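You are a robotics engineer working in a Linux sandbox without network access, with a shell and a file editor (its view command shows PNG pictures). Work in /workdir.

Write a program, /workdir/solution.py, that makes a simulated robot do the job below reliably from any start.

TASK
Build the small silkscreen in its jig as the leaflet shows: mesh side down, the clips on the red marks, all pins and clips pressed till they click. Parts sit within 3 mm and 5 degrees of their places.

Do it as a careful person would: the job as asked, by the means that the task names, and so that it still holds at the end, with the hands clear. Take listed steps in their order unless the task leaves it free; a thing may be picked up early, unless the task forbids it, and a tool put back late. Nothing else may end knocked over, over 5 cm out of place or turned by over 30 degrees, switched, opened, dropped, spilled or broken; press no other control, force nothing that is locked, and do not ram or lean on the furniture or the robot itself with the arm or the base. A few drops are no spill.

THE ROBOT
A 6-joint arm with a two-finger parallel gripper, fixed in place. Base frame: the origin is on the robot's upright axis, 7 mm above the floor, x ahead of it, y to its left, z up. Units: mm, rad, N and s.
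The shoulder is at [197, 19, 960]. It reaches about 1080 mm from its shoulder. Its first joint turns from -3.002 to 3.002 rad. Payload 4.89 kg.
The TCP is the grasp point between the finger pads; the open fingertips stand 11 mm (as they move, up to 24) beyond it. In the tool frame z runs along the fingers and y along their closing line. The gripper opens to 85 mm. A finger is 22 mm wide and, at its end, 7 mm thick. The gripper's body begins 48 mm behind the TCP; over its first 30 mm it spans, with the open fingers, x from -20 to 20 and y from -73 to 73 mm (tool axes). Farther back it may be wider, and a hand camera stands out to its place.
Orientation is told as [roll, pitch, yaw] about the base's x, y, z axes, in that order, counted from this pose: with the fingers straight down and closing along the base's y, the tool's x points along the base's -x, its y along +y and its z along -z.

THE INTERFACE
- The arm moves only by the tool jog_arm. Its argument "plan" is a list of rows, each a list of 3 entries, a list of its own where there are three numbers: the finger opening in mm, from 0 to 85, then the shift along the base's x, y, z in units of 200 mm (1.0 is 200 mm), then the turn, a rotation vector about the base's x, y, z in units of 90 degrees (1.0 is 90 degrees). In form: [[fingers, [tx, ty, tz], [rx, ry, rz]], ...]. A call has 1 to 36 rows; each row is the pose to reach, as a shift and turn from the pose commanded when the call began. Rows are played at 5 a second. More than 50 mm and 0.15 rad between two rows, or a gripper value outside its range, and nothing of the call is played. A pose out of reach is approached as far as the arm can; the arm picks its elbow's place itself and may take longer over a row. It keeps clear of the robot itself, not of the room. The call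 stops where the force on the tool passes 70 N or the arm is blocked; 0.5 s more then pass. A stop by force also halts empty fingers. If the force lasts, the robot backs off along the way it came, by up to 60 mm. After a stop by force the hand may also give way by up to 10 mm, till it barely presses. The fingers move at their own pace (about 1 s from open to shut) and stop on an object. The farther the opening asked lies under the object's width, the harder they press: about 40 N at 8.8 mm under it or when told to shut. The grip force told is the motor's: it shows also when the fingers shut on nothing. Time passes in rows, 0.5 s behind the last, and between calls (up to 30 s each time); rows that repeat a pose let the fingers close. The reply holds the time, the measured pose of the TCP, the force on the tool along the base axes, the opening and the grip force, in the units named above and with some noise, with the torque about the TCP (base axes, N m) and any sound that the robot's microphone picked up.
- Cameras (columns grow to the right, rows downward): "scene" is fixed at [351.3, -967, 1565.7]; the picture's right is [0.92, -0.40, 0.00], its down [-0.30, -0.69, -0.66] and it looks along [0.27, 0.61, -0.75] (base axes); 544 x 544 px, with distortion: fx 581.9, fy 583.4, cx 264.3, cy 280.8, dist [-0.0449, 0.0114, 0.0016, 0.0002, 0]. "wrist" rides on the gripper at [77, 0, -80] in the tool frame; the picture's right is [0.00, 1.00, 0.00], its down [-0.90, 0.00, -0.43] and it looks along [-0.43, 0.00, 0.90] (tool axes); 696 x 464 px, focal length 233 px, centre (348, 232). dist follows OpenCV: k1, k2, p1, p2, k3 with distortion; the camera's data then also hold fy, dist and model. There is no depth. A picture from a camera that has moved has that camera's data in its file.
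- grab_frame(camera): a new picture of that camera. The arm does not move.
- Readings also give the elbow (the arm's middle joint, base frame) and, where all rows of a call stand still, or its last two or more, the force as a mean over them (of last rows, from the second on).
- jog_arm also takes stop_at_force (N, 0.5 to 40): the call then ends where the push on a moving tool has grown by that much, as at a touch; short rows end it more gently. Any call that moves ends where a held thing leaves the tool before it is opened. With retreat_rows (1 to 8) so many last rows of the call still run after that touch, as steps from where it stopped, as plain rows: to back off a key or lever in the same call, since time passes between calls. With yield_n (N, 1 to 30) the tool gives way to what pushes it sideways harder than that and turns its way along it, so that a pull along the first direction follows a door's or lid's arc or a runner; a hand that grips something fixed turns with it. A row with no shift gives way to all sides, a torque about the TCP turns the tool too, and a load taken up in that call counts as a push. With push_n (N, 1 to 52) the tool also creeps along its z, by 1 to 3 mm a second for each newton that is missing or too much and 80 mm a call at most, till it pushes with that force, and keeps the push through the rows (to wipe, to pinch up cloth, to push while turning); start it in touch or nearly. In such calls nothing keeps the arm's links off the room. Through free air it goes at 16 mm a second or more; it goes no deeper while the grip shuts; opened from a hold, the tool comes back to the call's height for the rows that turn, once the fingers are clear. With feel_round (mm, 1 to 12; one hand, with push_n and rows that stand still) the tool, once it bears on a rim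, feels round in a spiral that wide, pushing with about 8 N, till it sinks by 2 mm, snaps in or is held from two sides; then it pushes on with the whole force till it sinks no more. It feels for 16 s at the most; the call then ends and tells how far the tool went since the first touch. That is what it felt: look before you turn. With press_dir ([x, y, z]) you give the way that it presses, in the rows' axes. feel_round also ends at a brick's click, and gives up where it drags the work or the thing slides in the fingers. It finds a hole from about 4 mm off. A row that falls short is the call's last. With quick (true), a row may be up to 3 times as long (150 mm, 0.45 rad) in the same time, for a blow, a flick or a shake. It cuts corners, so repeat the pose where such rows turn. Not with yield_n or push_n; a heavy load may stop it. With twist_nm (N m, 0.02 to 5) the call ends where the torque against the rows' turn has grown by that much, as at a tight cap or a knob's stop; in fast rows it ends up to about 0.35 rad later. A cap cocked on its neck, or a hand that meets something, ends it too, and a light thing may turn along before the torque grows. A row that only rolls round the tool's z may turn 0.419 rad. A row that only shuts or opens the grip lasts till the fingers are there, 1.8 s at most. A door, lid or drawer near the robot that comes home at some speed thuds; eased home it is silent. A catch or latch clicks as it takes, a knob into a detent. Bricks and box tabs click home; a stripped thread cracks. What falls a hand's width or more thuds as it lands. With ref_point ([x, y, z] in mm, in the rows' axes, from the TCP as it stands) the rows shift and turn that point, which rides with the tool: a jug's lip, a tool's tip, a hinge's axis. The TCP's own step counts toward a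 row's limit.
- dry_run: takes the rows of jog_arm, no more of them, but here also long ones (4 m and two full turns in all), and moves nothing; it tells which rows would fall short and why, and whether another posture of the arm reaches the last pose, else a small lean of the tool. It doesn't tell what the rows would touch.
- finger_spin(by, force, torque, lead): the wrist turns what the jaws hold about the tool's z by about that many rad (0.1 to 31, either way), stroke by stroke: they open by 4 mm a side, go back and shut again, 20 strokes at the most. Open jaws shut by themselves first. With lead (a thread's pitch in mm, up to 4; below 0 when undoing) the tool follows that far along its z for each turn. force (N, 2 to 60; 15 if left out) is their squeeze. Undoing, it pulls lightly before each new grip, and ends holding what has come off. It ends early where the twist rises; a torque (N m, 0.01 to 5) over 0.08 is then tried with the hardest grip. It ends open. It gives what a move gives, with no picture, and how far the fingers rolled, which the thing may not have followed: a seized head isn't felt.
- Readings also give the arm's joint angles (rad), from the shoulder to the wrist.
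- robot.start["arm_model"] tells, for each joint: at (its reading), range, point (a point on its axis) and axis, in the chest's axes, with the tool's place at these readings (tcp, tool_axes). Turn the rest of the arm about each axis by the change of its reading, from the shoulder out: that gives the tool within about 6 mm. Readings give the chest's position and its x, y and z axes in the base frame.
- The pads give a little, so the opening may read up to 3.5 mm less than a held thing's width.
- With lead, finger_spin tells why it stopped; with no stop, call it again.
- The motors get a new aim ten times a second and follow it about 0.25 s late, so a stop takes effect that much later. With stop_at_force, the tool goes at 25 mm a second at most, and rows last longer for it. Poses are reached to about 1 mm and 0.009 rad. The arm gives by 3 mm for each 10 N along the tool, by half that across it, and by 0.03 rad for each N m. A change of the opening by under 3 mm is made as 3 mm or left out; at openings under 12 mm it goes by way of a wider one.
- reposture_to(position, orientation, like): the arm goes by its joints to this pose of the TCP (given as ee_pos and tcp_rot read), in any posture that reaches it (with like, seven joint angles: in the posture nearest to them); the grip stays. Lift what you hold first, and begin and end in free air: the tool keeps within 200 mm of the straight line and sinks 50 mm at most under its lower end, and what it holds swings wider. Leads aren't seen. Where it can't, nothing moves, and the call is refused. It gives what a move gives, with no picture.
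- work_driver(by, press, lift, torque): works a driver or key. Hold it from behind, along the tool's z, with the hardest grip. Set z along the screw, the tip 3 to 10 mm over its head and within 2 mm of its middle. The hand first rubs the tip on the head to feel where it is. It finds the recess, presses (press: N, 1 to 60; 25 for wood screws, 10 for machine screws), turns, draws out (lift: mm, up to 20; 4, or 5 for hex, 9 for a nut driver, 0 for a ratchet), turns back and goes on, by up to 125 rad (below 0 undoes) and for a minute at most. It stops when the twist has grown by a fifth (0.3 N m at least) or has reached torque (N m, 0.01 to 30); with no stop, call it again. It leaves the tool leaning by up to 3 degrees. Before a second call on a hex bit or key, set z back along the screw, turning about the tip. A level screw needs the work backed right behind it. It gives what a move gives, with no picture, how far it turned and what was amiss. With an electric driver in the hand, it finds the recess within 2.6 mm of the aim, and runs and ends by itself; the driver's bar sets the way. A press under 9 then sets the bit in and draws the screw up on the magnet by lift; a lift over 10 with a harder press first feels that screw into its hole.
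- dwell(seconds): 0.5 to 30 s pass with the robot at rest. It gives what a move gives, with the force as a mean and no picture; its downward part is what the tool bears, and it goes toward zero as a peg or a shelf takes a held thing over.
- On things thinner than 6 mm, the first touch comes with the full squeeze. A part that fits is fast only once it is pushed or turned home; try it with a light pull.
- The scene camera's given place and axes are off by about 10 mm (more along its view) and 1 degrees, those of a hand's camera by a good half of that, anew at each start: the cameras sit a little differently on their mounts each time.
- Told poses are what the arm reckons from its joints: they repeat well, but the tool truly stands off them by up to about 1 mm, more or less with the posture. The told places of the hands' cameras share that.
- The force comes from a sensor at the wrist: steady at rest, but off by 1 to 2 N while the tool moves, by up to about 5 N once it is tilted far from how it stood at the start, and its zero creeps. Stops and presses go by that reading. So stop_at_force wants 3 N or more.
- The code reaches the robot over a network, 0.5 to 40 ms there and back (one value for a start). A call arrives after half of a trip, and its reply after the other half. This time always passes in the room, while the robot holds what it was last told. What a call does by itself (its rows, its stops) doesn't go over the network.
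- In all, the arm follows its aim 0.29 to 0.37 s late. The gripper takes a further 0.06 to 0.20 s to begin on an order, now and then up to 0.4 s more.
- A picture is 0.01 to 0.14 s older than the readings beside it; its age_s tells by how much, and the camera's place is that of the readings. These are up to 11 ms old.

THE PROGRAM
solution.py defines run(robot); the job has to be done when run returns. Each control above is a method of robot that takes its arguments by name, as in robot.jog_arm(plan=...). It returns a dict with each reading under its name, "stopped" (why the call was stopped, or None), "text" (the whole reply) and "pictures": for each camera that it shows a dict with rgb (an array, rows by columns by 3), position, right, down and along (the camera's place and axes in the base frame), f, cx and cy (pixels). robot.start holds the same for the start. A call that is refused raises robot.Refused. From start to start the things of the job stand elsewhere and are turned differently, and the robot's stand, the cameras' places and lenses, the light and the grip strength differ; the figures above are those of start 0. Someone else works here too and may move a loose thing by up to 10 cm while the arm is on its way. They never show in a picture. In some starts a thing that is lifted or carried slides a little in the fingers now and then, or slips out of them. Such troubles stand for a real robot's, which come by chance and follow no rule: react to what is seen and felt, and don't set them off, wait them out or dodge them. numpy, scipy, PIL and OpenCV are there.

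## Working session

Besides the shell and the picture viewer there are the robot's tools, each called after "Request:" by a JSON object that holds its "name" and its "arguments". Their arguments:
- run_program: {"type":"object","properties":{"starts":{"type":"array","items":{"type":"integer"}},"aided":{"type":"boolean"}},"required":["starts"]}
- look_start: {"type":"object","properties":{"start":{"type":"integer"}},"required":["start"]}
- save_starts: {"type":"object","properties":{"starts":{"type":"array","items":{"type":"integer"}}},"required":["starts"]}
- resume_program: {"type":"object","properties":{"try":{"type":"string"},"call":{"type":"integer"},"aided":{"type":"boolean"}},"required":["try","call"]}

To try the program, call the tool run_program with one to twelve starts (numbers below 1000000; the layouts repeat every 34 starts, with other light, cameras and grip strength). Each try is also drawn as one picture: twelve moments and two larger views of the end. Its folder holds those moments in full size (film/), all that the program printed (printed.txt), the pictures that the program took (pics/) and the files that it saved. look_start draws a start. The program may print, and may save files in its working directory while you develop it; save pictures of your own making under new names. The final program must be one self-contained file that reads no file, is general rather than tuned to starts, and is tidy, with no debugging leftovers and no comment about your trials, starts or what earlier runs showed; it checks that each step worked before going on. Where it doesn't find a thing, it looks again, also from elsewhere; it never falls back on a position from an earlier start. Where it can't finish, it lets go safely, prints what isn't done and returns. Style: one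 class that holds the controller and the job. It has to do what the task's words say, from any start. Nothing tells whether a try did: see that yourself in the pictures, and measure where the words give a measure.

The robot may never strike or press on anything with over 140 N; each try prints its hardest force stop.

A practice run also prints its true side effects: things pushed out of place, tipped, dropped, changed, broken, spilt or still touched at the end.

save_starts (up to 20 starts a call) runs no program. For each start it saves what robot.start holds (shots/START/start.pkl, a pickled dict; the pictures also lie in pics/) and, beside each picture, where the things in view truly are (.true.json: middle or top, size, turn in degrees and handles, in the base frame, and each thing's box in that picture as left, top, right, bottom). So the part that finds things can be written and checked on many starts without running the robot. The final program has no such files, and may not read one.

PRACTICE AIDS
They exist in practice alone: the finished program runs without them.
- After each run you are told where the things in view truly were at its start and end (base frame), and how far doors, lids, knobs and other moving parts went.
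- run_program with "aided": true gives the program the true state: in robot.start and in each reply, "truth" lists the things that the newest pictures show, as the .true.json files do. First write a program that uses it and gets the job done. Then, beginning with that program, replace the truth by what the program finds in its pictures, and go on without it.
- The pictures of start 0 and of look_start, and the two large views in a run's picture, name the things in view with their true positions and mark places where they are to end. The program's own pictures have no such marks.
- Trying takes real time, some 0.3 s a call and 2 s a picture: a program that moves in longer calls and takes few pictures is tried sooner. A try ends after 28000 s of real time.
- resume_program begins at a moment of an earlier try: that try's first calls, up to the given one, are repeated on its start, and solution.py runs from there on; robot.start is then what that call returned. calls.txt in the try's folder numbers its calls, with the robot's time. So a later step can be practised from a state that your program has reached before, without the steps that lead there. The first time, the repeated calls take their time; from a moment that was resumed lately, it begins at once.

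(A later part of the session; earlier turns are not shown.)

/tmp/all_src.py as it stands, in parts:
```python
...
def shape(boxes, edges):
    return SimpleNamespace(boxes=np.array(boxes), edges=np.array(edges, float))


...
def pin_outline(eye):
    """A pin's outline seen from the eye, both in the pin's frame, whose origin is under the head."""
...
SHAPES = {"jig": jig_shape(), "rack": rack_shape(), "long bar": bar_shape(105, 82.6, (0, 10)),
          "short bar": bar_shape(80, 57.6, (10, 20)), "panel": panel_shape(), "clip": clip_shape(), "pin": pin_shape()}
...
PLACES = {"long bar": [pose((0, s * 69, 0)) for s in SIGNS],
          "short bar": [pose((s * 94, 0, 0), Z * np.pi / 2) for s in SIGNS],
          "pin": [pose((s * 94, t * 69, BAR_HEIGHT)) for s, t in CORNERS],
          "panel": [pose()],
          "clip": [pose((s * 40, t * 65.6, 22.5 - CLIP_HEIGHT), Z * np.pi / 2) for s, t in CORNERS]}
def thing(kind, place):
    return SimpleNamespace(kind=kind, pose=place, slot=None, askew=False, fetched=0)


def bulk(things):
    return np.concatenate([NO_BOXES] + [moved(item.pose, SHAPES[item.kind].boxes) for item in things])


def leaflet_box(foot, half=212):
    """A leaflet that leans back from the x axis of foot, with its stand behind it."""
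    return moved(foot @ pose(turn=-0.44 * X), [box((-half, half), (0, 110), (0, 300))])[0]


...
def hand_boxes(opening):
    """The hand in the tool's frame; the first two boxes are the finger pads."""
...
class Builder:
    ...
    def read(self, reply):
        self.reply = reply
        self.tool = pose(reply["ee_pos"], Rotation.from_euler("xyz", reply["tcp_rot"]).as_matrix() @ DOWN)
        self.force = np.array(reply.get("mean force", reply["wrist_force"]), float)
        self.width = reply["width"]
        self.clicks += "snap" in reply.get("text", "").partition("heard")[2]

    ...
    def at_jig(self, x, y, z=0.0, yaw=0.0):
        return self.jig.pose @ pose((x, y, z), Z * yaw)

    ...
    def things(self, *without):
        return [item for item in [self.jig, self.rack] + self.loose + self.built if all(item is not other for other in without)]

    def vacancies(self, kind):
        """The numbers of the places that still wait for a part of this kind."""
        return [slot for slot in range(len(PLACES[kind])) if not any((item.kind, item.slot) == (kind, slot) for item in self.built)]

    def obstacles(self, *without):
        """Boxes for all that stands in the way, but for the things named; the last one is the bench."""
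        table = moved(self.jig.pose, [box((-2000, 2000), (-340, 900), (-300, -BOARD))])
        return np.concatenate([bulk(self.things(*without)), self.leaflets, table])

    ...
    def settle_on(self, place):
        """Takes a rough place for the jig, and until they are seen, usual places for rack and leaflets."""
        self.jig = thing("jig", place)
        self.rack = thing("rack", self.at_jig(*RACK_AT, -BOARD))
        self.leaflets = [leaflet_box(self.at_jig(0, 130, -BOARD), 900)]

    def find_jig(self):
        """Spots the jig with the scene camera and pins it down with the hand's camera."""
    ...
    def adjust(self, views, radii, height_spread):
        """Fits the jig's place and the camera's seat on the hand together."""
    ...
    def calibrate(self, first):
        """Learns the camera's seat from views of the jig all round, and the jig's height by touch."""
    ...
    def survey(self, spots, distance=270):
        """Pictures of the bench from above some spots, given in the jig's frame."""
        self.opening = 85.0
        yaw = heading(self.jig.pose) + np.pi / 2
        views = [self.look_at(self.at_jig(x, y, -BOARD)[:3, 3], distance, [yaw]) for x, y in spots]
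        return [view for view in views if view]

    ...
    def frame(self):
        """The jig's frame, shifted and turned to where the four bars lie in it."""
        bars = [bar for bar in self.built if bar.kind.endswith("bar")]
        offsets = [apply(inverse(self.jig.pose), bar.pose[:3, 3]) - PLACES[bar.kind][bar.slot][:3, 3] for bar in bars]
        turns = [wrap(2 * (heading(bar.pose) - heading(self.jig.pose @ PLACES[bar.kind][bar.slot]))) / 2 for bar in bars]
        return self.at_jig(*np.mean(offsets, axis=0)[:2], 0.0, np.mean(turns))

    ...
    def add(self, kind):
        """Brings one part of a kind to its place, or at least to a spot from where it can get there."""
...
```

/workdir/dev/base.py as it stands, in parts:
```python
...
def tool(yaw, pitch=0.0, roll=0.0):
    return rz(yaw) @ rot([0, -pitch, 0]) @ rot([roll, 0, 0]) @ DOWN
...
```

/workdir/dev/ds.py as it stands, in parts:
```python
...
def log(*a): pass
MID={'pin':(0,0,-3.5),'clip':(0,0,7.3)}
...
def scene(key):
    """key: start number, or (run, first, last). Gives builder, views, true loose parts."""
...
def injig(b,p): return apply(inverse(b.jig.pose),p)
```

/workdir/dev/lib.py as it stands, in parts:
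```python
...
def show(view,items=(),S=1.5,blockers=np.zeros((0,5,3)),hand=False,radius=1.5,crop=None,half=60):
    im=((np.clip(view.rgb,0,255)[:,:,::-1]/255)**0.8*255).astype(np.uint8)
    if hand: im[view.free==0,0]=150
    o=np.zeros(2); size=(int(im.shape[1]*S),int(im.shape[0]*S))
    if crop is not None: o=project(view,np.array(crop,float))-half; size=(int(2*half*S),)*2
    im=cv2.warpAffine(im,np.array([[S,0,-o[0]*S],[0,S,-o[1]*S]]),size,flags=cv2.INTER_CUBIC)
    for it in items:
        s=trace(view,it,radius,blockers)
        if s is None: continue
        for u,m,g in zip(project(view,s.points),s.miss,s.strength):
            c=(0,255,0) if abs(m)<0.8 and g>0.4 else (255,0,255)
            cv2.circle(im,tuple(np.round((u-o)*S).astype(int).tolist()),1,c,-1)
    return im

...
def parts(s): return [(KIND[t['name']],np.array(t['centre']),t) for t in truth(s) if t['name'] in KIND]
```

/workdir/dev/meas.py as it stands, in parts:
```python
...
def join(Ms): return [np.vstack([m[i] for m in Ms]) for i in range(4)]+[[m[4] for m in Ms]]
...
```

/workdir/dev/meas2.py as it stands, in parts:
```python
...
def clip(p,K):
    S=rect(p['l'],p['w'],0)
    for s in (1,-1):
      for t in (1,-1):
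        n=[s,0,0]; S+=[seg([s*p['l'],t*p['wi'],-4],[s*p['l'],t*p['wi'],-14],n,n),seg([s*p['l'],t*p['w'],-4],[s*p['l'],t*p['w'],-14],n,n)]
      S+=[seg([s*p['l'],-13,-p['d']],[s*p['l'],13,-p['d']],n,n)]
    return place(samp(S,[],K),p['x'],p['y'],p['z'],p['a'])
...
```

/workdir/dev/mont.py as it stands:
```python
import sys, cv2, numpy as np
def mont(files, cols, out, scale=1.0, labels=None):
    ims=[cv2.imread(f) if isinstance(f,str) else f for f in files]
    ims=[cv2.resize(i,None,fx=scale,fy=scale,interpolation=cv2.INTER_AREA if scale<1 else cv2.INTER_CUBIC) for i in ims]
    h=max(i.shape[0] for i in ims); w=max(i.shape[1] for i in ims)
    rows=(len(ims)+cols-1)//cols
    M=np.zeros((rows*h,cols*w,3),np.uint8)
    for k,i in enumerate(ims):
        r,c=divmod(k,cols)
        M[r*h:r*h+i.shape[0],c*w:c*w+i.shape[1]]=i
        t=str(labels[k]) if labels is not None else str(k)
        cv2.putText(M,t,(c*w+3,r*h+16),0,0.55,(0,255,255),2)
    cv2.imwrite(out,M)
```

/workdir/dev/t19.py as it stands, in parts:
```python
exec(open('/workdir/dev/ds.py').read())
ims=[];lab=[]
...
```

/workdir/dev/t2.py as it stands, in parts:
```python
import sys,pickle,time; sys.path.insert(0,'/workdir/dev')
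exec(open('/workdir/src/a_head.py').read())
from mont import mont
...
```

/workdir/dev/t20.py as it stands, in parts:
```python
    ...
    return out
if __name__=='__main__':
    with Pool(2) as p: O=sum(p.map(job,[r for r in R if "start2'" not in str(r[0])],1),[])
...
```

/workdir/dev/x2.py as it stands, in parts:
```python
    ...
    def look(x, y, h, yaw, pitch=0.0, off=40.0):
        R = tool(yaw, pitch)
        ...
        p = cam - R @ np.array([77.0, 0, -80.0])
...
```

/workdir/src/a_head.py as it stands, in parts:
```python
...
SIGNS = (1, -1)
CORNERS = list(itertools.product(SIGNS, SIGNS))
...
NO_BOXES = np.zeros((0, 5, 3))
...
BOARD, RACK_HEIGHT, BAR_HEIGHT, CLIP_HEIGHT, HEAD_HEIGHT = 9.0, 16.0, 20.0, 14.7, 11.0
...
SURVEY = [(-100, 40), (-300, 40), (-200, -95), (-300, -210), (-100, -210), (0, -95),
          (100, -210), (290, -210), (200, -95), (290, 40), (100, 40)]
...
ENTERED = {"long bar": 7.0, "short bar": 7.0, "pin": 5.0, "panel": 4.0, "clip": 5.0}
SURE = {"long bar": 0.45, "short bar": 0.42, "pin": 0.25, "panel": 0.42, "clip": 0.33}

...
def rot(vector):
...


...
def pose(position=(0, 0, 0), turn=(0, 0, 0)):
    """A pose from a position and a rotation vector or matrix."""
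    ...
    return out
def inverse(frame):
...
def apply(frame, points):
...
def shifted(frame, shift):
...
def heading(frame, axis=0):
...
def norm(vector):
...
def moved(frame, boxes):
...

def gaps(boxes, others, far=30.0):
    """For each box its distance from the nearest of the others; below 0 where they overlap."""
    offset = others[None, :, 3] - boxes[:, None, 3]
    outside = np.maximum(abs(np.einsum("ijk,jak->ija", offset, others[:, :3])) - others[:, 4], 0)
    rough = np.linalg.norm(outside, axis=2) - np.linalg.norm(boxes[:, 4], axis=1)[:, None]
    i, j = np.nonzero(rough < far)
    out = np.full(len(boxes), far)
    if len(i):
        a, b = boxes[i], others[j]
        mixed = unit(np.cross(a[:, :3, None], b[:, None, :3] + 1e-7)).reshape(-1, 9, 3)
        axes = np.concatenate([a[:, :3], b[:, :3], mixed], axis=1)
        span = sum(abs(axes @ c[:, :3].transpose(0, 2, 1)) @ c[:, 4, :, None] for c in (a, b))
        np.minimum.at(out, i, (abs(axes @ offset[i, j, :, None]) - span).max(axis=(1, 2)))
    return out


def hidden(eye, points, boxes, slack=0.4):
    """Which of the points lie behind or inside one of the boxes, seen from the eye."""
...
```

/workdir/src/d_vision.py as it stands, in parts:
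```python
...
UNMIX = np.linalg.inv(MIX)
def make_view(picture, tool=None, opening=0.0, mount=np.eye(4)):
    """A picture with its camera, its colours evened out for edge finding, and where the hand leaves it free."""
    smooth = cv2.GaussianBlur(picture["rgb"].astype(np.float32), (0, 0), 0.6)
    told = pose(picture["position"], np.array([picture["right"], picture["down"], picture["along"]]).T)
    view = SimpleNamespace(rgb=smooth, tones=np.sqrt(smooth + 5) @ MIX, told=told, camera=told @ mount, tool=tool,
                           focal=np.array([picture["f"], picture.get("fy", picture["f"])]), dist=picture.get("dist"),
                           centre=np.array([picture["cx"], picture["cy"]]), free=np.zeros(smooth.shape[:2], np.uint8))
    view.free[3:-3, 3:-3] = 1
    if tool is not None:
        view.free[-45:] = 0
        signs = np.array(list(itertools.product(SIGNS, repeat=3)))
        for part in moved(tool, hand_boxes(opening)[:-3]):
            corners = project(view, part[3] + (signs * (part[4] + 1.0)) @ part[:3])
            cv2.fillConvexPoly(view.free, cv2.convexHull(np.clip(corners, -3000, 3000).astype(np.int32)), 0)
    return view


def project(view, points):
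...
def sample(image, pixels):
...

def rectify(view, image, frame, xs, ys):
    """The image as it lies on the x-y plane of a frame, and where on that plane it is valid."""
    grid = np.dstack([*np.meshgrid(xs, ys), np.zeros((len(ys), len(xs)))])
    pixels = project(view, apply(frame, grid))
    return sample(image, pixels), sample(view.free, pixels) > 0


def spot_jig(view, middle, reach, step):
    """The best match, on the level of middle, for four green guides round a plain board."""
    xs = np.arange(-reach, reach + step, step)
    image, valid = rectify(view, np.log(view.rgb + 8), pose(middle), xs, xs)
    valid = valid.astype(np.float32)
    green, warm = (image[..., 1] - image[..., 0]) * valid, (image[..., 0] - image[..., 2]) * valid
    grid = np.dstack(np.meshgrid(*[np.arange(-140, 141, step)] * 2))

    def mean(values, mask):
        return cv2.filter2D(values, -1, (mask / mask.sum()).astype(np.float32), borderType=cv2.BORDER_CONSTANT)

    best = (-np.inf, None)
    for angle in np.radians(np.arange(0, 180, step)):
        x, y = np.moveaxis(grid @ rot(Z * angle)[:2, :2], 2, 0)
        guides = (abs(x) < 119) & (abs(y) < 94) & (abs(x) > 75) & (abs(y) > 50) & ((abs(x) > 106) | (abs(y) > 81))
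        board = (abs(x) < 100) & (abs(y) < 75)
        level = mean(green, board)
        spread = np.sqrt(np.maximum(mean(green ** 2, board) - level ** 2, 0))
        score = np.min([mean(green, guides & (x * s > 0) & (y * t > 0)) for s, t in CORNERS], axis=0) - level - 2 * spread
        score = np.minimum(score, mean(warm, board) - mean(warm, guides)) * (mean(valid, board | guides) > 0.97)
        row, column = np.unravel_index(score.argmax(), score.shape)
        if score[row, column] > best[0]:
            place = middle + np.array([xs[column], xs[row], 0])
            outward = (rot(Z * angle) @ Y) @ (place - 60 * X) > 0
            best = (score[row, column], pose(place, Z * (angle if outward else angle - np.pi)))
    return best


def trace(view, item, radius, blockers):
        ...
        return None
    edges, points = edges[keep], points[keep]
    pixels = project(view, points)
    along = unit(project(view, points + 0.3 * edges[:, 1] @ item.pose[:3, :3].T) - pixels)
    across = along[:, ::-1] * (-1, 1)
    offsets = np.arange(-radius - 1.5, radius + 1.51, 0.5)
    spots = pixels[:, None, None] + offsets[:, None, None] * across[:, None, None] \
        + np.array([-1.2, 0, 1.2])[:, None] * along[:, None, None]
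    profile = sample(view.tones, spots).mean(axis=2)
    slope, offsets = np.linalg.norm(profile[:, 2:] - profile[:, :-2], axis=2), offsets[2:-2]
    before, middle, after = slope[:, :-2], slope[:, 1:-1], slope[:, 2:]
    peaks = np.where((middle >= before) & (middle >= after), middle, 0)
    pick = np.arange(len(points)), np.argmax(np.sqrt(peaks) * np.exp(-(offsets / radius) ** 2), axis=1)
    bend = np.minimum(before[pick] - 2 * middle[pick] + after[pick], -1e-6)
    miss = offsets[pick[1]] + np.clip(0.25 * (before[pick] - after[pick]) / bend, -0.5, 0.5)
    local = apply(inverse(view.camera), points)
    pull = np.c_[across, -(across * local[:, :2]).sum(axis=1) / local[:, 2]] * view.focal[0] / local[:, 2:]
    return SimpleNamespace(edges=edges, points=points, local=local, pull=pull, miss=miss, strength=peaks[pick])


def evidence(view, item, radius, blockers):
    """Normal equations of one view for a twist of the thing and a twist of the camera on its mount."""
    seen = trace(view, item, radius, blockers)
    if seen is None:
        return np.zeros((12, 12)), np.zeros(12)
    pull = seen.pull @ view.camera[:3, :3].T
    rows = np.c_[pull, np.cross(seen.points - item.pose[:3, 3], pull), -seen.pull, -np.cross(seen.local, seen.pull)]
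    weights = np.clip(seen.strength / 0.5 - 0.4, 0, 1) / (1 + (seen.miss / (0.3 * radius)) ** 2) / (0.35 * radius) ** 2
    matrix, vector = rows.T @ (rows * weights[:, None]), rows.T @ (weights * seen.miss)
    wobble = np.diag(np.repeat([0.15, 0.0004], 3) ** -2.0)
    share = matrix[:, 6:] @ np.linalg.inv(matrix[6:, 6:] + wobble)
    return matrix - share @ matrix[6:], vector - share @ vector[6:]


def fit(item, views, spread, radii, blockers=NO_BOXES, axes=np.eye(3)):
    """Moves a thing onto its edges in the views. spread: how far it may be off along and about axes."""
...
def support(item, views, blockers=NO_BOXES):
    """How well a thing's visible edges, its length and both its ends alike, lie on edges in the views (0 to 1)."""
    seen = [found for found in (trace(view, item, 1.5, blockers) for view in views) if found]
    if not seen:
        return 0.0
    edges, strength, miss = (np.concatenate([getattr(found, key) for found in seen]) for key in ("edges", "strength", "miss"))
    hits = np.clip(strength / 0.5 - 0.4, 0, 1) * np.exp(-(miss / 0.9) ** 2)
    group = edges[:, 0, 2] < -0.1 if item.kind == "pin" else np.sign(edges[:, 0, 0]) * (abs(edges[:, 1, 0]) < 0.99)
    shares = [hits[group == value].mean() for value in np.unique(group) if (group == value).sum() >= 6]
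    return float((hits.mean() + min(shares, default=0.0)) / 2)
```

View /workdir/view/a.png

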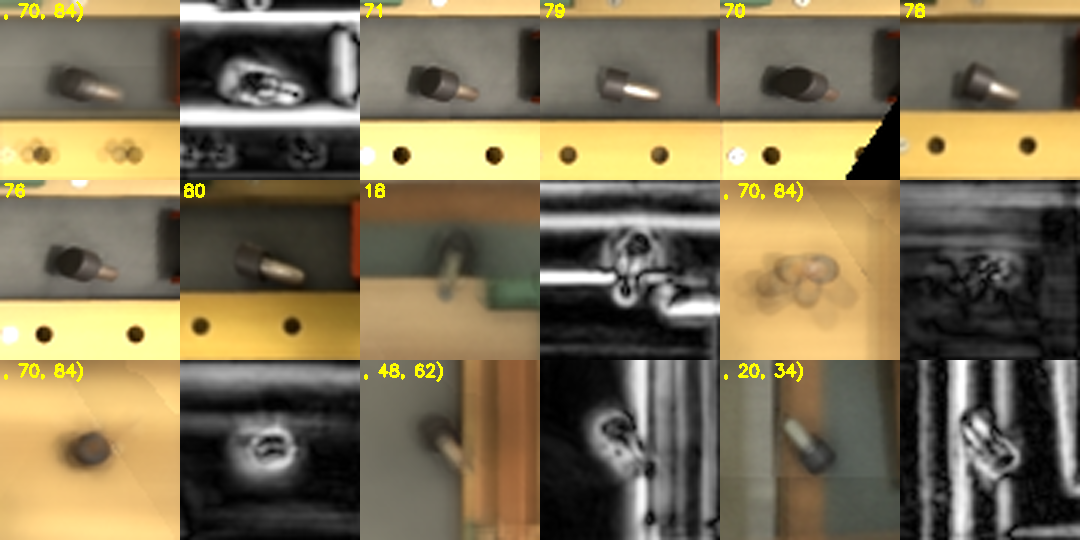

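```bash
cd /workdir && python - <<'EOF'
import re
p='src/d_vision.py'; s=open(p).read()
s=s.replace('''    profile = sample(view.tones, spots).mean(axis=2)
''','''    patch = sample(view.tones, spots)
    profile, drift = patch.mean(axis=2), np.linalg.norm(patch[:, 2:-2, 2] - patch[:, 2:-2, 0], axis=2)
''')
s=s.replace('''    return SimpleNamespace(edges=edges, points=points, local=local, pull=pull, miss=miss, strength=peaks[pick])''',
'''    straight = peaks[pick] ** 2 / (peaks[pick] ** 2 + drift[pick] ** 2 + 0.01)
    return SimpleNamespace(edges=edges, points=points, local=local, pull=pull, miss=miss, straight=straight,
                           strength=np.clip(peaks[pick] / 0.5 - 0.4, 0, 1))''')
s=s.replace("weights = np.clip(seen.strength / 0.5 - 0.4, 0, 1) / (1","weights = seen.strength / (1")
s=s[:s.index("    edges, strength, miss = (np.conc")]+'''    edges, strength, miss, straight = (np.concatenate([getattr(found, key) for found in seen])
                                       for key in ("edges", "strength", "miss", "straight"))
    hits = strength * np.exp(-(miss / 0.9) ** 2)
    if item.kind == "pin":
        shaft = edges[:, 0, 2] < -0.1
        return float(np.sqrt(np.prod([1.3 * (hits * straight)[part].sum() / (part.sum() + 1) for part in (shaft, ~shaft)])))
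    group = np.sign(edges[:, 0, 0]) * (abs(edges[:, 1, 0]) < 0.99)
    shares = [hits[group == value].mean() for value in np.unique(group) if (group == value).sum() >= 6]
    return float((hits.mean() + min(shares, default=0.0)) / 2)
'''
s=s.replace('''        signs = np.array(list(itertools.product(SIGNS, repeat=3)))
        for part in moved(tool, hand_boxes(opening)[:-3]):
            corners = project(view, part[3] + (signs * (part[4] + 1.0)) @ part[:3])
            cv2.fillConvexPoly(view.free, cv2.convexHull(np.clip(corners, -3000, 3000).astype(np.int32)), 0)
    return view
''','''        view.free = uncovered(view, corners_of(moved(tool, hand_boxes(opening)[:-3]), 1.0))
    return view


def uncovered(view, bodies):
    """Where a view is free and none of some bodies, each given by its corners, shows in it."""
    free = view.free.copy()
    for corners in bodies:
        cv2.fillConvexPoly(free, cv2.convexHull(np.clip(project(view, corners), -3000, 3000).astype(np.int32)), 0)
    return free
''')
open(p,'w').write(s)

p='src/a_head.py'; s=open(p).read()
s=s.replace('''def gaps(boxes, others''','''def corners_of(boxes, margin=0.0):
    signs = np.array(list(itertools.product(SIGNS, repeat=3)))
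    return boxes[:, None, 3] + (signs * (boxes[:, None, 4] + margin)) @ boxes[:, :3]


def gaps(boxes, others''')
open(p,'w').write(s)
EOF
grep -n "strength" dev/lib.py src/*.py | cut -c1-150
```

```text
dev/lib.py:21:        for u,m,g in zip(project(view,s.points),s.miss,s.strength):
src/d_vision.py:117:                           strength=np.clip(peaks[pick] / 0.5 - 0.4, 0, 1))
src/d_vision.py:127:    weights = seen.strength / (1 + (seen.miss / (0.3 * radius)) ** 2) / (0.35 * radius) ** 2
src/d_vision.py:148:    edges, strength, miss, straight = (np.concatenate([getattr(found, key) for found in seen])
src/d_vision.py:149:                                       for key in ("edges", "strength", "miss", "straight"))
src/d_vision.py:150:    hits = strength * np.exp(-(miss / 0.9) ** 2)
```

```bash
cd /workdir && cat > src/e_detect.py <<'EOF'


# ---- Finding parts ----

def resting(kind, turn):
    """A part turned by a rotation vector, standing on the ground with its middle over the origin."""
    points = SHAPES[kind].edges[:, 0] @ rot(turn).T
    low, high = points.min(axis=0), points.max(axis=0)
    return pose(np.r_[-(low + high)[:2] / 2 * (kind != "pin"), -low[2]], turn)


# A lying pin rests on its tip, balances on its head's side, or leans on something.
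PIN_TILTS = (1.326, 1.6, 1.86)
PIN_LYING, PIN_STANDING = resting("pin", PIN_TILTS[0] * Y), resting("pin", np.pi * Y)
RESTS = {kind: [resting(kind, np.pi * turn) for turn in (0 * X, X / 2, X, Y / 2)[:count]]
         for kind, count in (("panel", 1), ("long bar", 3), ("short bar", 3), ("clip", 4))}
RESTS["pin"] = [PIN_LYING, PIN_STANDING]

# Where a thing shows its colour, and its bounds of lightness, redness and yellowness against the jig's board.
COLOURS = {"jig": ([(x, y, 0) for x in (-60, -20, 20, 60) for y in (-40, 0, 40)], None, None),
           "long bar": ([(x, 0, 12) for x in range(-50, 51, 20)], (-0.3, -0.25, -1), (1, 0.2, 1)),
           "short bar": ([(x, 0, 12) for x in range(-50, 51, 20)], (-0.9, -0.05, -1), (0.15, 0.45, 1)),
           "panel": ([(x, y, 1) for x in (-40, 0, 40) for y in (-20, 20)], (-1, -0.4, -0.05), (1, 0.1, 2)),
           "clip": ([(x, y, 13.5) for x in (-10, 0, 10) for y in (-5, 5)], (-2, 0.3, -2), (1, 2, 1)),
           "pin": ([(x, y, 5.5) for x, y in 3 * np.array(CORNERS)], (-1.9, -0.27, -0.5), (-0.55, -0.05, -0.15))}


def plan_maps(views, frame, xs, ys, blockers=NO_BOXES):
    """Edge directions (as doubled angles) and log colours on a level plane, averaged over the views."""
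    edges, colours, total, height = 0.0, 0.0, 1e-6, frame[2, 3] + 4
    bodies = [np.maximum(corners, (-np.inf, -np.inf, height)) for corners in corners_of(blockers) if corners[:, 2].max() > height]
    for view in views:
        image, valid = rectify(view, view.tones, uncovered(view, bodies), frame, xs, ys)
        eye = apply(inverse(frame), view.camera[:3, 3])
        square = (xs - eye[0]) ** 2 + (ys[:, None] - eye[1]) ** 2 + eye[2] ** 2
        weight = (cv2.erode(valid, np.ones((3, 3))) * (eye[2] * 250 / square) ** 2.5).astype(np.float32)[..., None]
        right, up = cv2.Sobel(image, -1, 1, 0, scale=0.25), cv2.Sobel(image, -1, 0, 1, scale=0.25)
        xx, xy, yy = ((a * b).sum(axis=2) for a, b in ((right, right), (right, up), (up, up)))
        edges = edges + weight * np.dstack([xx - yy, 2 * xy]) / (xx + yy + 0.8)[..., None]
        colours = colours + weight * np.log(np.maximum(image @ UNMIX, 3) ** 2)
        total = total + weight
    return SimpleNamespace(edges=cv2.GaussianBlur(edges / (total + 0.01), (0, 0), 0.7), colours=colours / total, xs=xs, ys=ys)


def spot_leaflet(maps):
    """The best match for the foot of a leaflet, a long step from dark to white."""
    light, step = maps.colours.min(axis=2), maps.xs[1] - maps.xs[0]
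    best = (-np.inf, None)
    for angle in range(-30, 31):
        turn = cv2.getRotationMatrix2D((light.shape[1] / 2, light.shape[0] / 2), angle, 1.0)
        level = cv2.blur(cv2.warpAffine(light, turn, light.shape[::-1], borderMode=cv2.BORDER_REPLICATE), (1, 3))
        score = cv2.blur(np.tanh(2 * (level[4:] - level[:-4])), (int(420 / step), 1), borderType=cv2.BORDER_CONSTANT)
        row, column = np.unravel_index(score.argmax(), score.shape)
        if score[row, column] > best[0]:
            x, y = cv2.invertAffineTransform(turn) @ (column, row + 2, 1) * step + (maps.xs[0], maps.ys[0])
            best = (score[row, column], pose((x, y, 0), Z * np.radians(angle)))
    return best


def top_outline(kind, rest):
    """The edge samples of a resting part that show from above, and the height where they lie."""
    if kind == "pin":
        edges = pin_outline(apply(inverse(rest), 300 * Z + X))
        return apply(rest, edges[:, 0]), edges[:, 1] @ rest[:3, :3].T, 7.0
    edges = SHAPES[kind].edges
    points, tangents, normals = apply(rest, edges[:, 0]), edges[:, 1] @ rest[:3, :3].T, edges[:, 2] @ rest[:3, :3].T
    keep = (normals[:, 2] > 0.9) & (points[:, 2] > points[:, 2].max() - 1)
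    return points[keep], tangents[keep], float(np.round(points[keep, 2].max()))


def pin_shading(maps, yaw):
    """How much each cell looks like a bright shaft with a dark head lying toward yaw."""
    light, step = maps.colours.mean(axis=2), maps.xs[1] - maps.xs[0]

    def at(x, y, blur):
        shift = np.c_[np.eye(2), -(rot(Z * yaw) @ (x, y, 0))[:2] / step]
        return cv2.warpAffine(cv2.GaussianBlur(light, (0, 0), blur / step), shift, light.shape[::-1], borderMode=cv2.BORDER_REPLICATE)

    head, shaft = at(6, 0, 2.5), np.minimum(at(-6, 0, 1.2), at(-11, 0, 1.2))
    around = sum(np.clip(at(x, y, 1.5) - head, -0.3, 0.3) for x, y in ((6, 12), (6, -12), (16, 0)))
    return np.clip((shaft - head) / 0.5, 0, 1) * np.clip(0.6 + around / 1.2, 0, 1)


def hues(colours):
    """Lightness, redness and yellowness from log colours."""
    return colours @ np.array([[1 / 3, 1, 0], [1 / 3, -1, 1], [1 / 3, 0, -1]])


def colour_match(kind, relative):
    """How well hues, taken against the board's, suit a kind of part (0.2 to 1)."""
    _, low, high = COLOURS[kind]
    excess = (relative - np.clip(relative, low, high)) / (0.2, 0.07, 0.09)
    return 0.2 + 0.8 * np.nan_to_num(np.exp(-(excess ** 2).sum(axis=-1)))


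def candidates(maps, kind, rest, board):
    """Likely places (x, y, yaw) for a resting part on the maps of a plane, the best first."""
    points, tangents, _ = top_outline(kind, rest)
    step, reach = maps.xs[1] - maps.xs[0], np.linalg.norm(points[:, :2], axis=1).max()
    half = int(reach / step) + 2
    padded = cv2.copyMakeBorder(maps.edges, half, half, half, half, cv2.BORDER_CONSTANT)
    period = np.pi if abs(rest[2, 2]) > 0.9 else 2 * np.pi
    best, best_yaw = np.zeros((2,) + maps.edges.shape[:2], np.float32)
    for yaw in np.linspace(0, period, int(period * reach / 3.6), endpoint=False):
        cells = np.round(points @ rot(Z * yaw).T / step).astype(int) + half
        doubled = 2 * (np.arctan2(tangents[:, 1], tangents[:, 0]) + yaw)
        kernel = np.zeros((2 * half + 1, 2 * half + 1, 2), np.float32)
        np.add.at(kernel, (cells[:, 1], cells[:, 0]), -np.c_[np.cos(doubled), np.sin(doubled)] / len(points))
        score = cv2.matchTemplate(padded, kernel, cv2.TM_CCORR) * (pin_shading(maps, yaw) if rest is PIN_LYING else 1)
        best_yaw[score > best] = yaw
        best = np.maximum(best, score)
    found = []
    for row, column in zip(*np.nonzero((best >= cv2.dilate(best, np.ones((9, 9)))) & (best > 0.05))):
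        x, y, yaw = maps.xs[column], maps.ys[row], float(best_yaw[row, column])
        cells = apply(pose(turn=Z * yaw) @ rest, COLOURS[kind][0])[:, :2] / step + (column, row)
        found.append((best[row, column] * colour_match(kind, hues(sample(maps.colours, cells)) - board).mean(), x, y, yaw))
    return [entry[1:] for entry in sorted(found, reverse=True)]


def nearest(views, item, count):
    """The views that see a thing best."""
    middle = item.pose[None, :3, 3]
    ranked = sorted(views, key=lambda view: norm(view.camera[:3, 3] - middle) + 150 * (sample(view.free, project(view, middle))[0] == 0))
    return ranked[:count]


def tint(item, points, views, blockers):
    """The hues at points in a thing's frame; NaN if they can't be seen."""
    points, found = apply(item.pose, points), []
    for view in views:
        pixels = project(view, points)
        seen = (sample(view.free, pixels) > 0) & ~hidden(view.camera[:3, 3], points, blockers)
        found += list(np.log(sample(view.rgb, pixels)[seen] + 5))
    return hues(np.median(found, axis=0)) if found else np.full(3, np.nan)


def merit(item, views, blockers, board):
    """How sure it is, by edges, by colour and by the room that other things leave, that a part is there (0 to 1)."""
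    colour = tint(item, COLOURS[item.kind][0], views, blockers)
    sure = support(item, views, blockers) * colour_match(item.kind, colour - board)
    if item.kind == "pin":
        shine = tint(item, [(0, 0, z) for z in (-7, -10, -13)], views, blockers)[0] - colour[0]
        sure *= np.clip(np.nan_to_num(shine) / 0.45, 0.3, 1)
    return float(sure * np.clip((gaps(bulk([item]), blockers).min() + 6) / 3.5, 0, 1))


def tilted(pin, tilt):
    """A lying pin's pose with its head where it is, at another tilt."""
    out = pose(turn=Z * heading(pin, 2)) @ resting("pin", tilt * Y)
    ground = apply(pin, SHAPES["pin"].edges[:, 0])[:, 2].min()
    return shifted(out, (apply(pin, 5.5 * Z) - apply(out, 5.5 * Z)) * (1, 1, 0) + ground * Z)


def settle(item, views, blockers, board, slack):
    """Fits a part that lies flat or askew to the views, a lying pin from each of its tilts, and rates it."""
    lying = item.kind == "pin" and abs(item.pose[2, 2]) < 0.7
    tries = [thing(item.kind, start) for start in ([tilted(item.pose, tilt) for tilt in PIN_TILTS] if lying else [item.pose])]
    for other in tries:
        tilt = 0.15 if item.askew else 0.06 if lying else 0.01
        radii = [radius for radius in (9, 7, 5, 4, 3, 3, 2, 2, 1.5) if radius <= slack + 1 + 3 * item.askew]
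        fit(other, views, (slack, slack, 4.0 if item.askew else 0.5, tilt, tilt, 0.2), radii, blockers)
        if lying:
            other.pose = pose(other.pose[:3, 3], Z * heading(other.pose, 2)) @ pose(turn=np.arccos(other.pose[2, 2]) * Y)
        other.merit = merit(other, views, blockers, board)
    best = max(tries, key=lambda other: other.merit)
    item.pose, item.merit = best.pose, best.merit
EOF
cat > src/m_find.py <<'EOF'

    def guesses(self, kind, area, thorough):
        """Rated guesses where a part lies in an area: the usual way on the bench, or also turned over or on other things."""
        known, blockers, found = self.obstacles(), bulk(self.things()), []
        for level, rest in itertools.product(LEVELS, RESTS[kind]):
            if not thorough and (level or (rest is not RESTS[kind][0] and kind != "pin")):
                continue
            height = 3.5 * round((level + top_outline(kind, rest)[2]) / 3.5)
            if height not in area.maps:
                area.maps[height] = plan_maps(area.views, self.at_jig(0, 0, height - BOARD), area.xs, area.ys, blockers)
            flips = (0, np.pi) if abs(rest[2, 2]) < 0.1 else (0,)
            items = (thing(kind, self.at_jig(x, y, level - BOARD, yaw + flip) @ rest)
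                     for x, y, yaw in candidates(area.maps[height], kind, rest, self.board) for flip in flips)
            items = (item for item in items if gaps(bulk([item])[:1], known).min() > -5 and gaps(bulk([item]), known).min() < 4)
            for item in itertools.islice(items, 6 if level else 16 if kind == "pin" else 10):
                item.askew = level > 0
                settle(item, nearest(area.views, item, 4), blockers, self.board, 3)
                x, y, _ = apply(inverse(self.jig.pose), item.pose[:3, 3])
                item.merit *= 0.7 ** ((abs(x) > 345 or y > 150) + sum(norm(item.pose[:3, 3] - spot) < 8 for spot in self.doubted))
                found.append(item)
        return sorted(found, key=lambda item: -item.merit)

    def find(self, views, middle=(0, -30), reach=(470, 290)):
        """Looks in the views for the parts that are missing: first for the plain cases, then for the rest."""
        xs, ys = (np.arange(at - half, at + half, 1.5) for at, half in zip(middle, reach))
        for thorough, kind in itertools.product((False, True), RESTS):
            if self.missing(kind):
                for item in self.guesses(kind, SimpleNamespace(views=views, xs=xs, ys=ys, maps={}), thorough):
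                    likely = item.merit > (LIKELY if thorough else SURE)[kind]
                    if likely and self.missing(kind) and gaps(bulk([item]), bulk(self.loose)).min() > -4:
                        self.loose.append(item)

    def missing(self, kind):
        return len(self.vacancies(kind)) - sum(item.kind == kind for item in self.loose)

    def first_look(self):
        """Measures the jig, the leaflet and the parts."""
        close = self.calibrate(self.find_jig())
        views, ground = self.survey(SURVEY, 245), self.at_jig(0, 0, -BOARD)
        self.adjust(close + views, (2, 1.5, 1.5), 0.01)
        self.settle_on(self.jig.pose)
        self.board = tint(self.jig, COLOURS["jig"][0], views, NO_BOXES)
        score, foot = spot_leaflet(plan_maps(views, ground, np.arange(-470, 470, 1.5), np.arange(40, 290, 1.5)))
        if score > 0.5:
            self.leaflets = [leaflet_box(ground @ foot)] + [leaflet_box(self.at_jig(x, 105, -BOARD), 300) for x in (640, -760)]
        self.find(views)
        log("found", [(item.kind[:2], round(item.merit, 2)) for item in self.loose], "missing", [kind for kind in PLACES if self.missing(kind)], views[0].n, views[-1].n)

    def look_again(self):
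        """Looks the bench over anew, from other spots each time, and closely where the hand is."""
        here = apply(inverse(self.jig.pose), self.tool[:3, 3])[:2]
        spots = [here + offset for offset in ((-45, -35), (45, -35), (45, 35), (-45, 35))]
        views = self.survey(spots, 190) + self.survey(np.array(SURVEY) + self.chance.uniform(-25, 25, 2), 245)
        self.loose = []
        self.find(views)
        log("found", [(item.kind[:2], round(item.merit, 2)) for item in self.loose], "missing", [kind for kind in PLACES if self.missing(kind)], views[0].n, views[-1].n)
EOF
python - <<'EOF'
p='/workdir/src/d_vision.py'; s=open(p).read()
s=s.replace('''def rectify(view, image, frame, xs, ys):
    """The image as it lies on the x-y plane of a frame, and where on that plane it is valid."""''','''def rectify(view, image, free, frame, xs, ys):
    """The image as it lies on the x-y plane of a frame, and where on that plane it is free."""''')
s=s.replace("return sample(image, pixels), sample(view.free, pixels) > 0","return sample(image, pixels), sample(free, pixels)")
s=s.replace("rectify(view, np.log(view.rgb + 8), pose(middle), xs, xs)","rectify(view, np.log(view.rgb + 8), view.free, pose(middle), xs, xs)")
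open(p,'w').write(s)
p='/workdir/src/a_head.py'; s=open(p).read()
s=s.replace('''SURE = {"long bar": 0.45, "short bar": 0.42, "pin": 0.25, "panel": 0.42, "clip": 0.33}''','''
# The ratings from which a part counts as found, and as worth a closer look.
SURE = {"long bar": 0.55, "short bar": 0.55, "pin": 0.35, "panel": 0.5, "clip": 0.5}
LIKELY = {"long bar": 0.35, "short bar": 0.35, "pin": 0.15, "panel": 0.3, "clip": 0.25}
# Heights over the bench at which a part may come to lie.
LEVELS = (0.0, 5.0, 9.0, 15.0, 20.0, 29.0)''')
open(p,'w').write(s)
EOF
cat > dev/t18.py <<'EOF'
exec(open('/workdir/dev/ds.py').read())
def job(key):
    b,S,T=scene(key); t0=time.time(); G=[]; g=b.guesses
    def rec_(*a): r=g(*a); G.extend(r); return r
    b.guesses=rec_; b.find(S)
    def err(it): return min([(norm(apply(it.pose,MID.get(it.kind,(0,0,10)))-c),t['tilt']) for k,c,t in T if k==it.kind],default=(999,0))
    s=f'{key} {time.time()-t0:.0f}s'
    for k in RESTS:
        m=[it.merit for it in b.loose if it.kind==k and err(it)[0]<5]; f=[it.merit for it in G if it.kind==k and err(it)[0]>17 and gaps(bulk([it]),bulk(b.loose)).min()>-4 or any(it is o for o in b.loose) and it.kind==k and err(it)[0]>17]
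        if m or f: s+=f' {k[:2]} {min(m,default=0):.2f}/{max(f,default=0):.2f}'.replace('0.','.')
    for it in b.loose:
        e,tl=err(it); tilt=np.degrees(np.arccos(it.pose[2,2]))
        if e>2.8 or abs(tilt-tl)>20: s+=f' [{it.kind} e{e:.1f} m{it.merit:.2f} t{tilt:.0f}/{tl} {injig(b,it.pose[:3,3]).round()}]'
    s+=''.join(f' MISSING {k}' for k in RESTS if b.missing(k))
    return s
if __name__=='__main__':
    keys=eval(sys.argv[1])
    with Pool(2) as p: print('\n'.join(p.map(job,keys,1)))
EOF
time python dev/t18.py "list(range(34))+again('016')"
```

```text
Still running in the background as job /tmp/bash_jobs.1000/305fa1b87005 (pid 1859).
```

```bash
cat /tmp/bash_jobs.1000/305fa1b87005/stdout | cut -c1-220; tail -5 /tmp/bash_jobs.1000/305fa1b87005/stderr
```

```text
0 22s pa .78/.14 lo .84/.00 sh .80/.13 cl .64/.08 pi .58/.24
1 22s pa .86/.06 lo .87/.00 sh .90/.31 cl .72/.08 pi .62/.24
2 22s pa .88/.10 lo .89/.00 sh .88/.25 cl .72/.11 pi .41/.15
3 22s pa .84/.07 lo .76/.00 sh .83/.24 cl .73/.13 pi .51/.28 [panel e2.9 m0.84 t0/0 [223.  37.  -9.]]
4 36s pa .71/.07 lo .80/.00 sh .82/.26 cl .60/.10 pi .41/.18
5 21s pa .78/.09 lo .87/.00 sh .81/.13 cl .64/.14 pi .56/.27
6 20s pa .80/.08 lo .84/.00 sh .83/.24 cl .66/.04 pi .52/.17
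7 36s pa .81/.05 lo .85/.00 sh .72/.12 cl .65/.11 pi .28/.25 [pin e3.6 m0.28 t104/180 [-126. -108.    7.]]
8 21s pa .83/.07 lo .86/.00 sh .89/.13 cl .76/.14 pi .47/.22 [pin e2.8 m0.47 t105/92 [  46. -194.    1.]]
9 20s pa .71/.00 lo .75/.00 sh .80/.13 cl .63/.16 pi .37/.14
10 20s pa .87/.11 lo .87/.00 sh .84/.16 cl .74/.22 pi .49/.30
11 19s pa .76/.13 lo .83/.00 sh .81/.15 cl .61/.18 pi .49/.10
12 33s pa .68/.09 lo .70/.00 sh .72/.11 cl .61/.08 pi .25/.24 [pin e3.5 m0.25 t83/91 [-106. -116.   -1.]]
13 33s pa .71/.03 lo .77/.00 sh .78/.22 cl .62/.05 pi .54/.18 [pin e7.9 m0.37 t74/92 [-144.   55.    8.]]
14 19s pa .77/.10 lo .83/.00 sh .82/.25 cl .67/.14 pi .44/.20
15 19s pa .77/.05 lo .80/.00 sh .83/.13 cl .64/.19 pi .50/.20
16 18s pa .68/.09 lo .81/.00 sh .76/.23 cl .68/.20 pi .46/.32
17 19s pa .76/.05 lo .80/.00 sh .78/.24 cl .64/.10 pi .54/.13
18 35s pa .76/.15 lo .78/.00 sh .80/.22 cl .64/.08 pi .34/.22 [pin e4.5 m0.34 t104/106 [ 60. 110.   1.]]
19 20s pa .82/.09 lo .84/.00 sh .87/.13 cl .72/.17 pi .60/.17
20 20s pa .86/.10 lo .88/.00 sh .83/.25 cl .68/.18 pi .46/.24
21 21s pa .77/.14 lo .83/.00 sh .80/.25 cl .65/.07 pi .46/.21
22 20s pa .91/.08 lo .89/.00 sh .88/.29 cl .74/.05 pi .65/.16
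23 52s pa .54/.13 lo .61/.00 sh .62/.24 cl .46/.28 pi .35/.19
24 20s pa .62/.07 lo .74/.00 sh .70/.22 cl .64/.04 pi .44/.14 [pin e3.5 m0.45 t108/92 [  78. -227.    1.]]
25 19s pa .83/.10 lo .92/.00 sh .88/.27 cl .61/.16 pi .59/.23
26 19s pa .85/.10 lo .89/.00 sh .85/.27 cl .77/.13 pi .61/.24
27 19s pa .77/.10 lo .82/.00 sh .82/.25 cl .63/.04 pi .51/.23
28 20s pa .80/.09 lo .78/.00 sh .82/.16 cl .67/.07 pi .51/.20
29 20s pa .89/.15 lo .91/.00 sh .90/.26 cl .72/.15 pi .55/.28
30 20s pa .69/.00 lo .72/.00 sh .71/.22 cl .55/.12 pi .40/.18
31 20s pa .85/.10 lo .88/.00 sh .88/.13 cl .67/.19 pi .60/.24
32 21s pa .74/.08 lo .73/.00 sh .80/.26 cl .57/.15 pi .50/.14
33 21s pa .90/.09 lo .90/.00 sh .86/.20 cl .71/.17 pi .59/.21
('016_start0', 61, 75) 18s pa .81/.31 cl .63/.07 pi .46/.18
('016_start0', 82, 96) 18s pa .75/.36 cl .70/.09 pi .66/.16
('016_start0', 104, 118) 17s pa .79/.36 cl .69/.07 pi .72/.21
('016_start15', 48, 62) 32s pa .78/.37 cl .63/.16 pi .40/.29 [pin e14.2 m0.33 t87/90 [ 19. 129.  12.]]
('016_start15', 70, 84) 31s pa .80/.34 cl .67/.19 pi .40/.26 [pin e5.2 m0.29 t94/76 [ -55. -131.   -1.]] [pin e73.3 m0.26 t109/104 [-108.  -76.   31.]]
('016_start15', 87, 100) 30s pa .78/.31 cl .70/.13 pi .47/.27
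('016_start16', 20, 34) 58s pa .65/.00 lo .79/.32 sh .78/.17 cl .69/.18 pi .51/.24
('016_start16', 82, 96) 17s pa .67/.38 cl .71/.15 pi .43/.17
('016_start16', 111, 125) 17s pa .67/.41 cl .70/.16 pi .46/.16
('016_start16', 127, 141) 16s pa .68/.44 cl .52/.19 pi .44/.19
('016_start2', 62, 76) 31s pa .00/.88 cl .00/.83 pi .00/.43 [clip e999.0 m0.83 t0/0 [ 148. -217.   -8.]] [clip e999.0 m0.81 t0/0 [ 190. -113.   -8.]] [clip e999.0 m0.80 t0/0 [ -92. -127.   -8.]] [clip e999.0 m0.72 t0/0 [
('016_start2', 88, 102) 32s pa .00/.82 cl .00/.83 pi .00/.28 [clip e999.0 m0.83 t0/0 [ 190. -113.   -9.]] [clip e999.0 m0.82 t0/0 [ 280. -181.   -9.]] [clip e999.0 m0.81 t0/0 [ 148. -218.   -9.]] [clip e999.0 m0.73 t1/0 
('016_start2', 104, 116) 32s pa .00/.89 cl .00/.79 pi .00/.24 [clip e999.0 m0.79 t0/0 [ 148. -217.   -9.]] [clip e999.0 m0.76 t0/0 [ 190. -113.   -9.]] [clip e999.0 m0.75 t1/0 [ -92. -127.   -9.]] [clip e999.0 m0.73 t0/0
('016_start28', 59, 73) 33s pa .80/.00 cl .71/.06 pi .56/.22
('016_start28', 87, 101) 33s pa .78/.00 cl .74/.04 pi .70/.22
('016_start28', 102, 116) 33s pa .76/.00 cl .69/.05 pi .77/.23
('016_start3', 19, 33) 22s pa .86/.08 lo .82/.00 sh .87/.15 cl .72/.18 pi .50/.23 [panel e2.9 m0.86 t0/0 [223.  37.  -8.]]
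('016_start3', 81, 95) 18s pa .84/.39 cl .66/.21 pi .45/.20
('016_start7', 46, 60) 32s pa .80/.26 cl .71/.11 pi .37/.18 [pin e13.0 m0.24 t70/92 [ 86. 103.  10.]]
('016_start7', 68, 82) 32s pa .79/.23 cl .69/.12 pi .55/.18 [pin e6.1 m0.31 t71/92 [   3. -133.    5.]]
('016_start7', 93, 107) 31s pa .80/.25 cl .69/.11 pi .47/.19 [pin e11.8 m0.33 t90/92 [ 70. 115.   3.]]
('016_start8', 19, 33) 20s pa .88/.00 lo .85/.00 sh .87/.12 cl .74/.15 pi .53/.18
('016_start8', 77, 91) 16s pa .82/.40 cl .74/.18 pi .52/.22
('016_start8', 110, 124) 30s pa .84/.33 cl .76/.14 pi .00/.24 [pin e46.6 m0.24 t92/31 [122.  46.   1.]]
('016_start8', 127, 141) 29s pa .85/.47 cl .78/.10 pi .00/.23 [pin e7.1 m0.33 t102/31 [84. 66. 30.]]

real	12m22.004s
user	23m44.051s
sys	0m37.979s
```

```bash
cd /workdir && cat > dev/t19.py <<'EOF'
exec(open('/workdir/dev/ds.py').read())
ims=[];lab=[]
for key,(x,y) in eval(sys.argv[1]):
    b,S,T=scene(key); xs,ys=np.arange(x-45,x+45,1.5),np.arange(y-45,y+45,1.5)
    keep=RESTS.pop('pin'); b.find(S,(x,y),(160,160)) if 0 else None; RESTS['pin']=keep
    c,t=min(((c,t) for k,c,t in T if k=='pin'),key=lambda a:norm(injig(b,a[0])[:2]-(x,y)))
    rest=PIN_STANDING if t['tilt']>170 else PIN_LYING; level=9*(injig(b,c)[2]>6+5*(t['tilt']>170))
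    bl=bulk(b.things()); m=plan_maps(S,b.at_jig(0,0,level+7-9),xs,ys,bl)
    print(key,injig(b,c).round(1),t['tilt'])
    for i,(cx,cy,yaw) in enumerate(candidates(m,'pin',rest,b.board)[:3]):
        it=thing('pin',b.at_jig(cx,cy,level-9,yaw)@rest); e0=norm(apply(it.pose,MID['pin'])-c); g=gaps(bulk([it]),b.obstacles()); V=nearest(S,it,4)
        settle(it,V,bl,b.board,3)
        print('  ',cx,cy,'yaw %.1f e0 %.1f e %.1f'%(yaw,e0,norm(apply(it.pose,MID['pin'])-c)),g.round(1),gaps(bulk([it]),bl).round(1),'m %.2f sup %.2f tilt %.0f'%(it.merit,support(it,V,bl),np.degrees(np.arccos(it.pose[2,2]))),(tint(it,COLOURS['pin'][0],V,bl)-b.board).round(2))
        if i==0:
            for v in V: ims.append(show(v,[it],3,bl,crop=c,half=28)); lab.append(v.n)
mont(ims,8,'/workdir/view/a.png',0.85,lab)
EOF
sed -i 's/and g>0.4 else/and g>0.3 else/' dev/lib.py
python dev/t19.py "[(13,(-144,55)),(12,(-106,-116)),(7,(-126,-108)),(('016_start7',68,82),(3,-133)),(('016_start7',93,107),(86,110)),(('016_start15',70,84),(-50,-133)),(('016_start15',70,84),(-128,-13)),(('016_start15',48,62),(19,137))]"
```

```text
13 [-146.3   52.8   -0.5] 92
   -145.5 56.5 yaw 1.6 e0 1.9 e 1.0 [0.5 0. ] [16.4 19.3] m 0.52 sup 0.52 tilt 93 [-0.85 -0.2  -0.28]
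   -144.0 38.5 yaw 4.9 e0 11.2 e 12.4 [0.5 0. ] [12.8 18.3] m 0.20 sup 0.20 tilt 103 [-0.54 -0.22 -0.37]
   -115.5 74.5 yaw 4.9 e0 39.4 e 39.7 [-8.7 -9. ] [-8.9 -9. ] m 0.00 sup 0.00 tilt 75 [nan nan nan]
12 [-102.8 -121.    -1.2] 91
   -104.5 -116.0 yaw 1.4 e0 2.9 e 2.4 [0.5 0. ] [ 6.2 14. ] m 0.27 sup 0.27 tilt 80 [-1.11 -0.2  -0.23]
   -136.0 -99.5 yaw 0.4 e0 41.5 e 42.2 [0.5 0. ] [ 1.3 12.9] m 0.15 sup 0.15 tilt 76 [-0.78 -0.21 -0.2 ]
   -131.5 -92.0 yaw 1.0 e0 40.2 e 40.3 [-3.5  0. ] [-3.3  6.6] m 0.10 sup 0.12 tilt 92 [-1.07 -0.2  -0.23]
7 [-120.  -107.9    6.2] 180
   -129.0 -84.0 yaw 1.6 e0 25.5 e 25.3 [-0.5  3.5] [0.3 4.6] m 0.04 sup 0.12 tilt 179 [-0.83 -0.28 -0.27]
   -127.5 -69.0 yaw 1.6 e0 39.6 e 40.4 [-2.  2.] [-2.   2.6] m 0.03 sup 0.09 tilt 180 [-1.1  -0.24 -0.28]
   -130.5 -106.5 yaw 1.6 e0 10.6 e 12.0 [-0.   7.8] [3.7 8.9] m 0.04 sup 0.12 tilt 180 [-0.91 -0.15 -0.24]
('016_start7', 68, 82) [  -1.4 -129.4   -1.1] 92
   0.0 -112.0 yaw 1.6 e0 14.2 e 14.1 [0.5 0. ] [ 3.5 14.7] m 0.22 sup 0.22 tilt 90 [-1.01 -0.25 -0.23]
   -6.0 -130.0 yaw 4.3 e0 4.1 e 2.9 [0.5 0. ] [ 4.2 15.9] m 0.28 sup 0.28 tilt 92 [-1.3  -0.2  -0.25]
   -16.5 -139.0 yaw 0.2 e0 21.1 e 20.5 [0.5 0. ] [2.2 2.3] m 0.18 sup 0.20 tilt 91 [-1.46 -0.18 -0.23]
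('016_start7', 93, 107) [ 84.6 113.1  -1.1] 92
   89.0 113.0 yaw 6.1 e0 1.6 e 1.0 [0.5 0. ] [ 7.5 12.9] m 0.46 sup 0.46 tilt 97 [-0.89 -0.21 -0.35]
   69.5 113.0 yaw 3.2 e0 11.8 e 12.1 [0.5 0. ] [ 9.9 10.8] m 0.20 sup 0.20 tilt 106 [-0.76 -0.25 -0.24]
   102.5 120.5 yaw 3.4 e0 22.7 e 22.4 [0.5 0. ] [13.2 19.3] m 0.16 sup 0.16 tilt 92 [-0.94 -0.2  -0.28]
('016_start15', 70, 84) [ -47.4 -133.5   -2.7] 76
   -50.0 -131.5 yaw 2.8 e0 1.3 e 1.2 [0.5 0. ] [9.  8.9] m 0.43 sup 0.43 tilt 78 [-0.96 -0.12 -0.41]
   -32.0 -136.0 yaw 6.1 e0 12.3 e 12.9 [0.5 0. ] [2.6 8.8] m 0.14 sup 0.14 tilt 94 [-0.55 -0.17 -0.41]
   -12.5 -106.0 yaw 5.9 e0 42.9 e 43.3 [ 0.5 -1.4] [ 1.  -1.5] m 0.09 sup 0.09 tilt 90 [-1.28 -0.09 -0.38]
('016_start15', 70, 84) [-127.9  -13.1    1.3] 104
   -131.0 -8.5 yaw 2.4 e0 4.2 e 1.9 [ 0.5 -7.2] [1.1 0.8] m 0.33 sup 0.33 tilt 109 [-1.14 -0.12 -0.38]
   -144.5 -8.5 yaw 0.4 e0 20.3 e 17.6 [0.5 0. ] [ 6.5 18.1] m 0.09 sup 0.09 tilt 109 [-1.4  -0.12 -0.33]
   -120.5 -31.0 yaw 1.8 e0 23.0 e 23.3 [-8.5 -9. ] [-9.1 -9.8] m 0.00 sup 0.19 tilt 75 [-1.6  -0.   -0.16]
('016_start15', 48, 62) [ 22.6 135.6  -0.7] 90
   19.0 135.5 yaw 3.0 e0 1.5 e 2.3 [0.5 0. ] [30. 30.] m 0.51 sup 0.51 tilt 82 [-0.98 -0.1  -0.4 ]
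   4.0 134.0 yaw 0.2 e0 22.0 e 20.2 [0.5 0. ] [30. 30.] m 0.22 sup 0.22 tilt 79 [-1.19 -0.07 -0.35]
   8.5 149.0 yaw 0.0 e0 22.1 e 21.9 [-5.5 -3.3] [30. 30.] m 0.25 sup 0.25 tilt 90 [-0.81 -0.09 -0.35]
```

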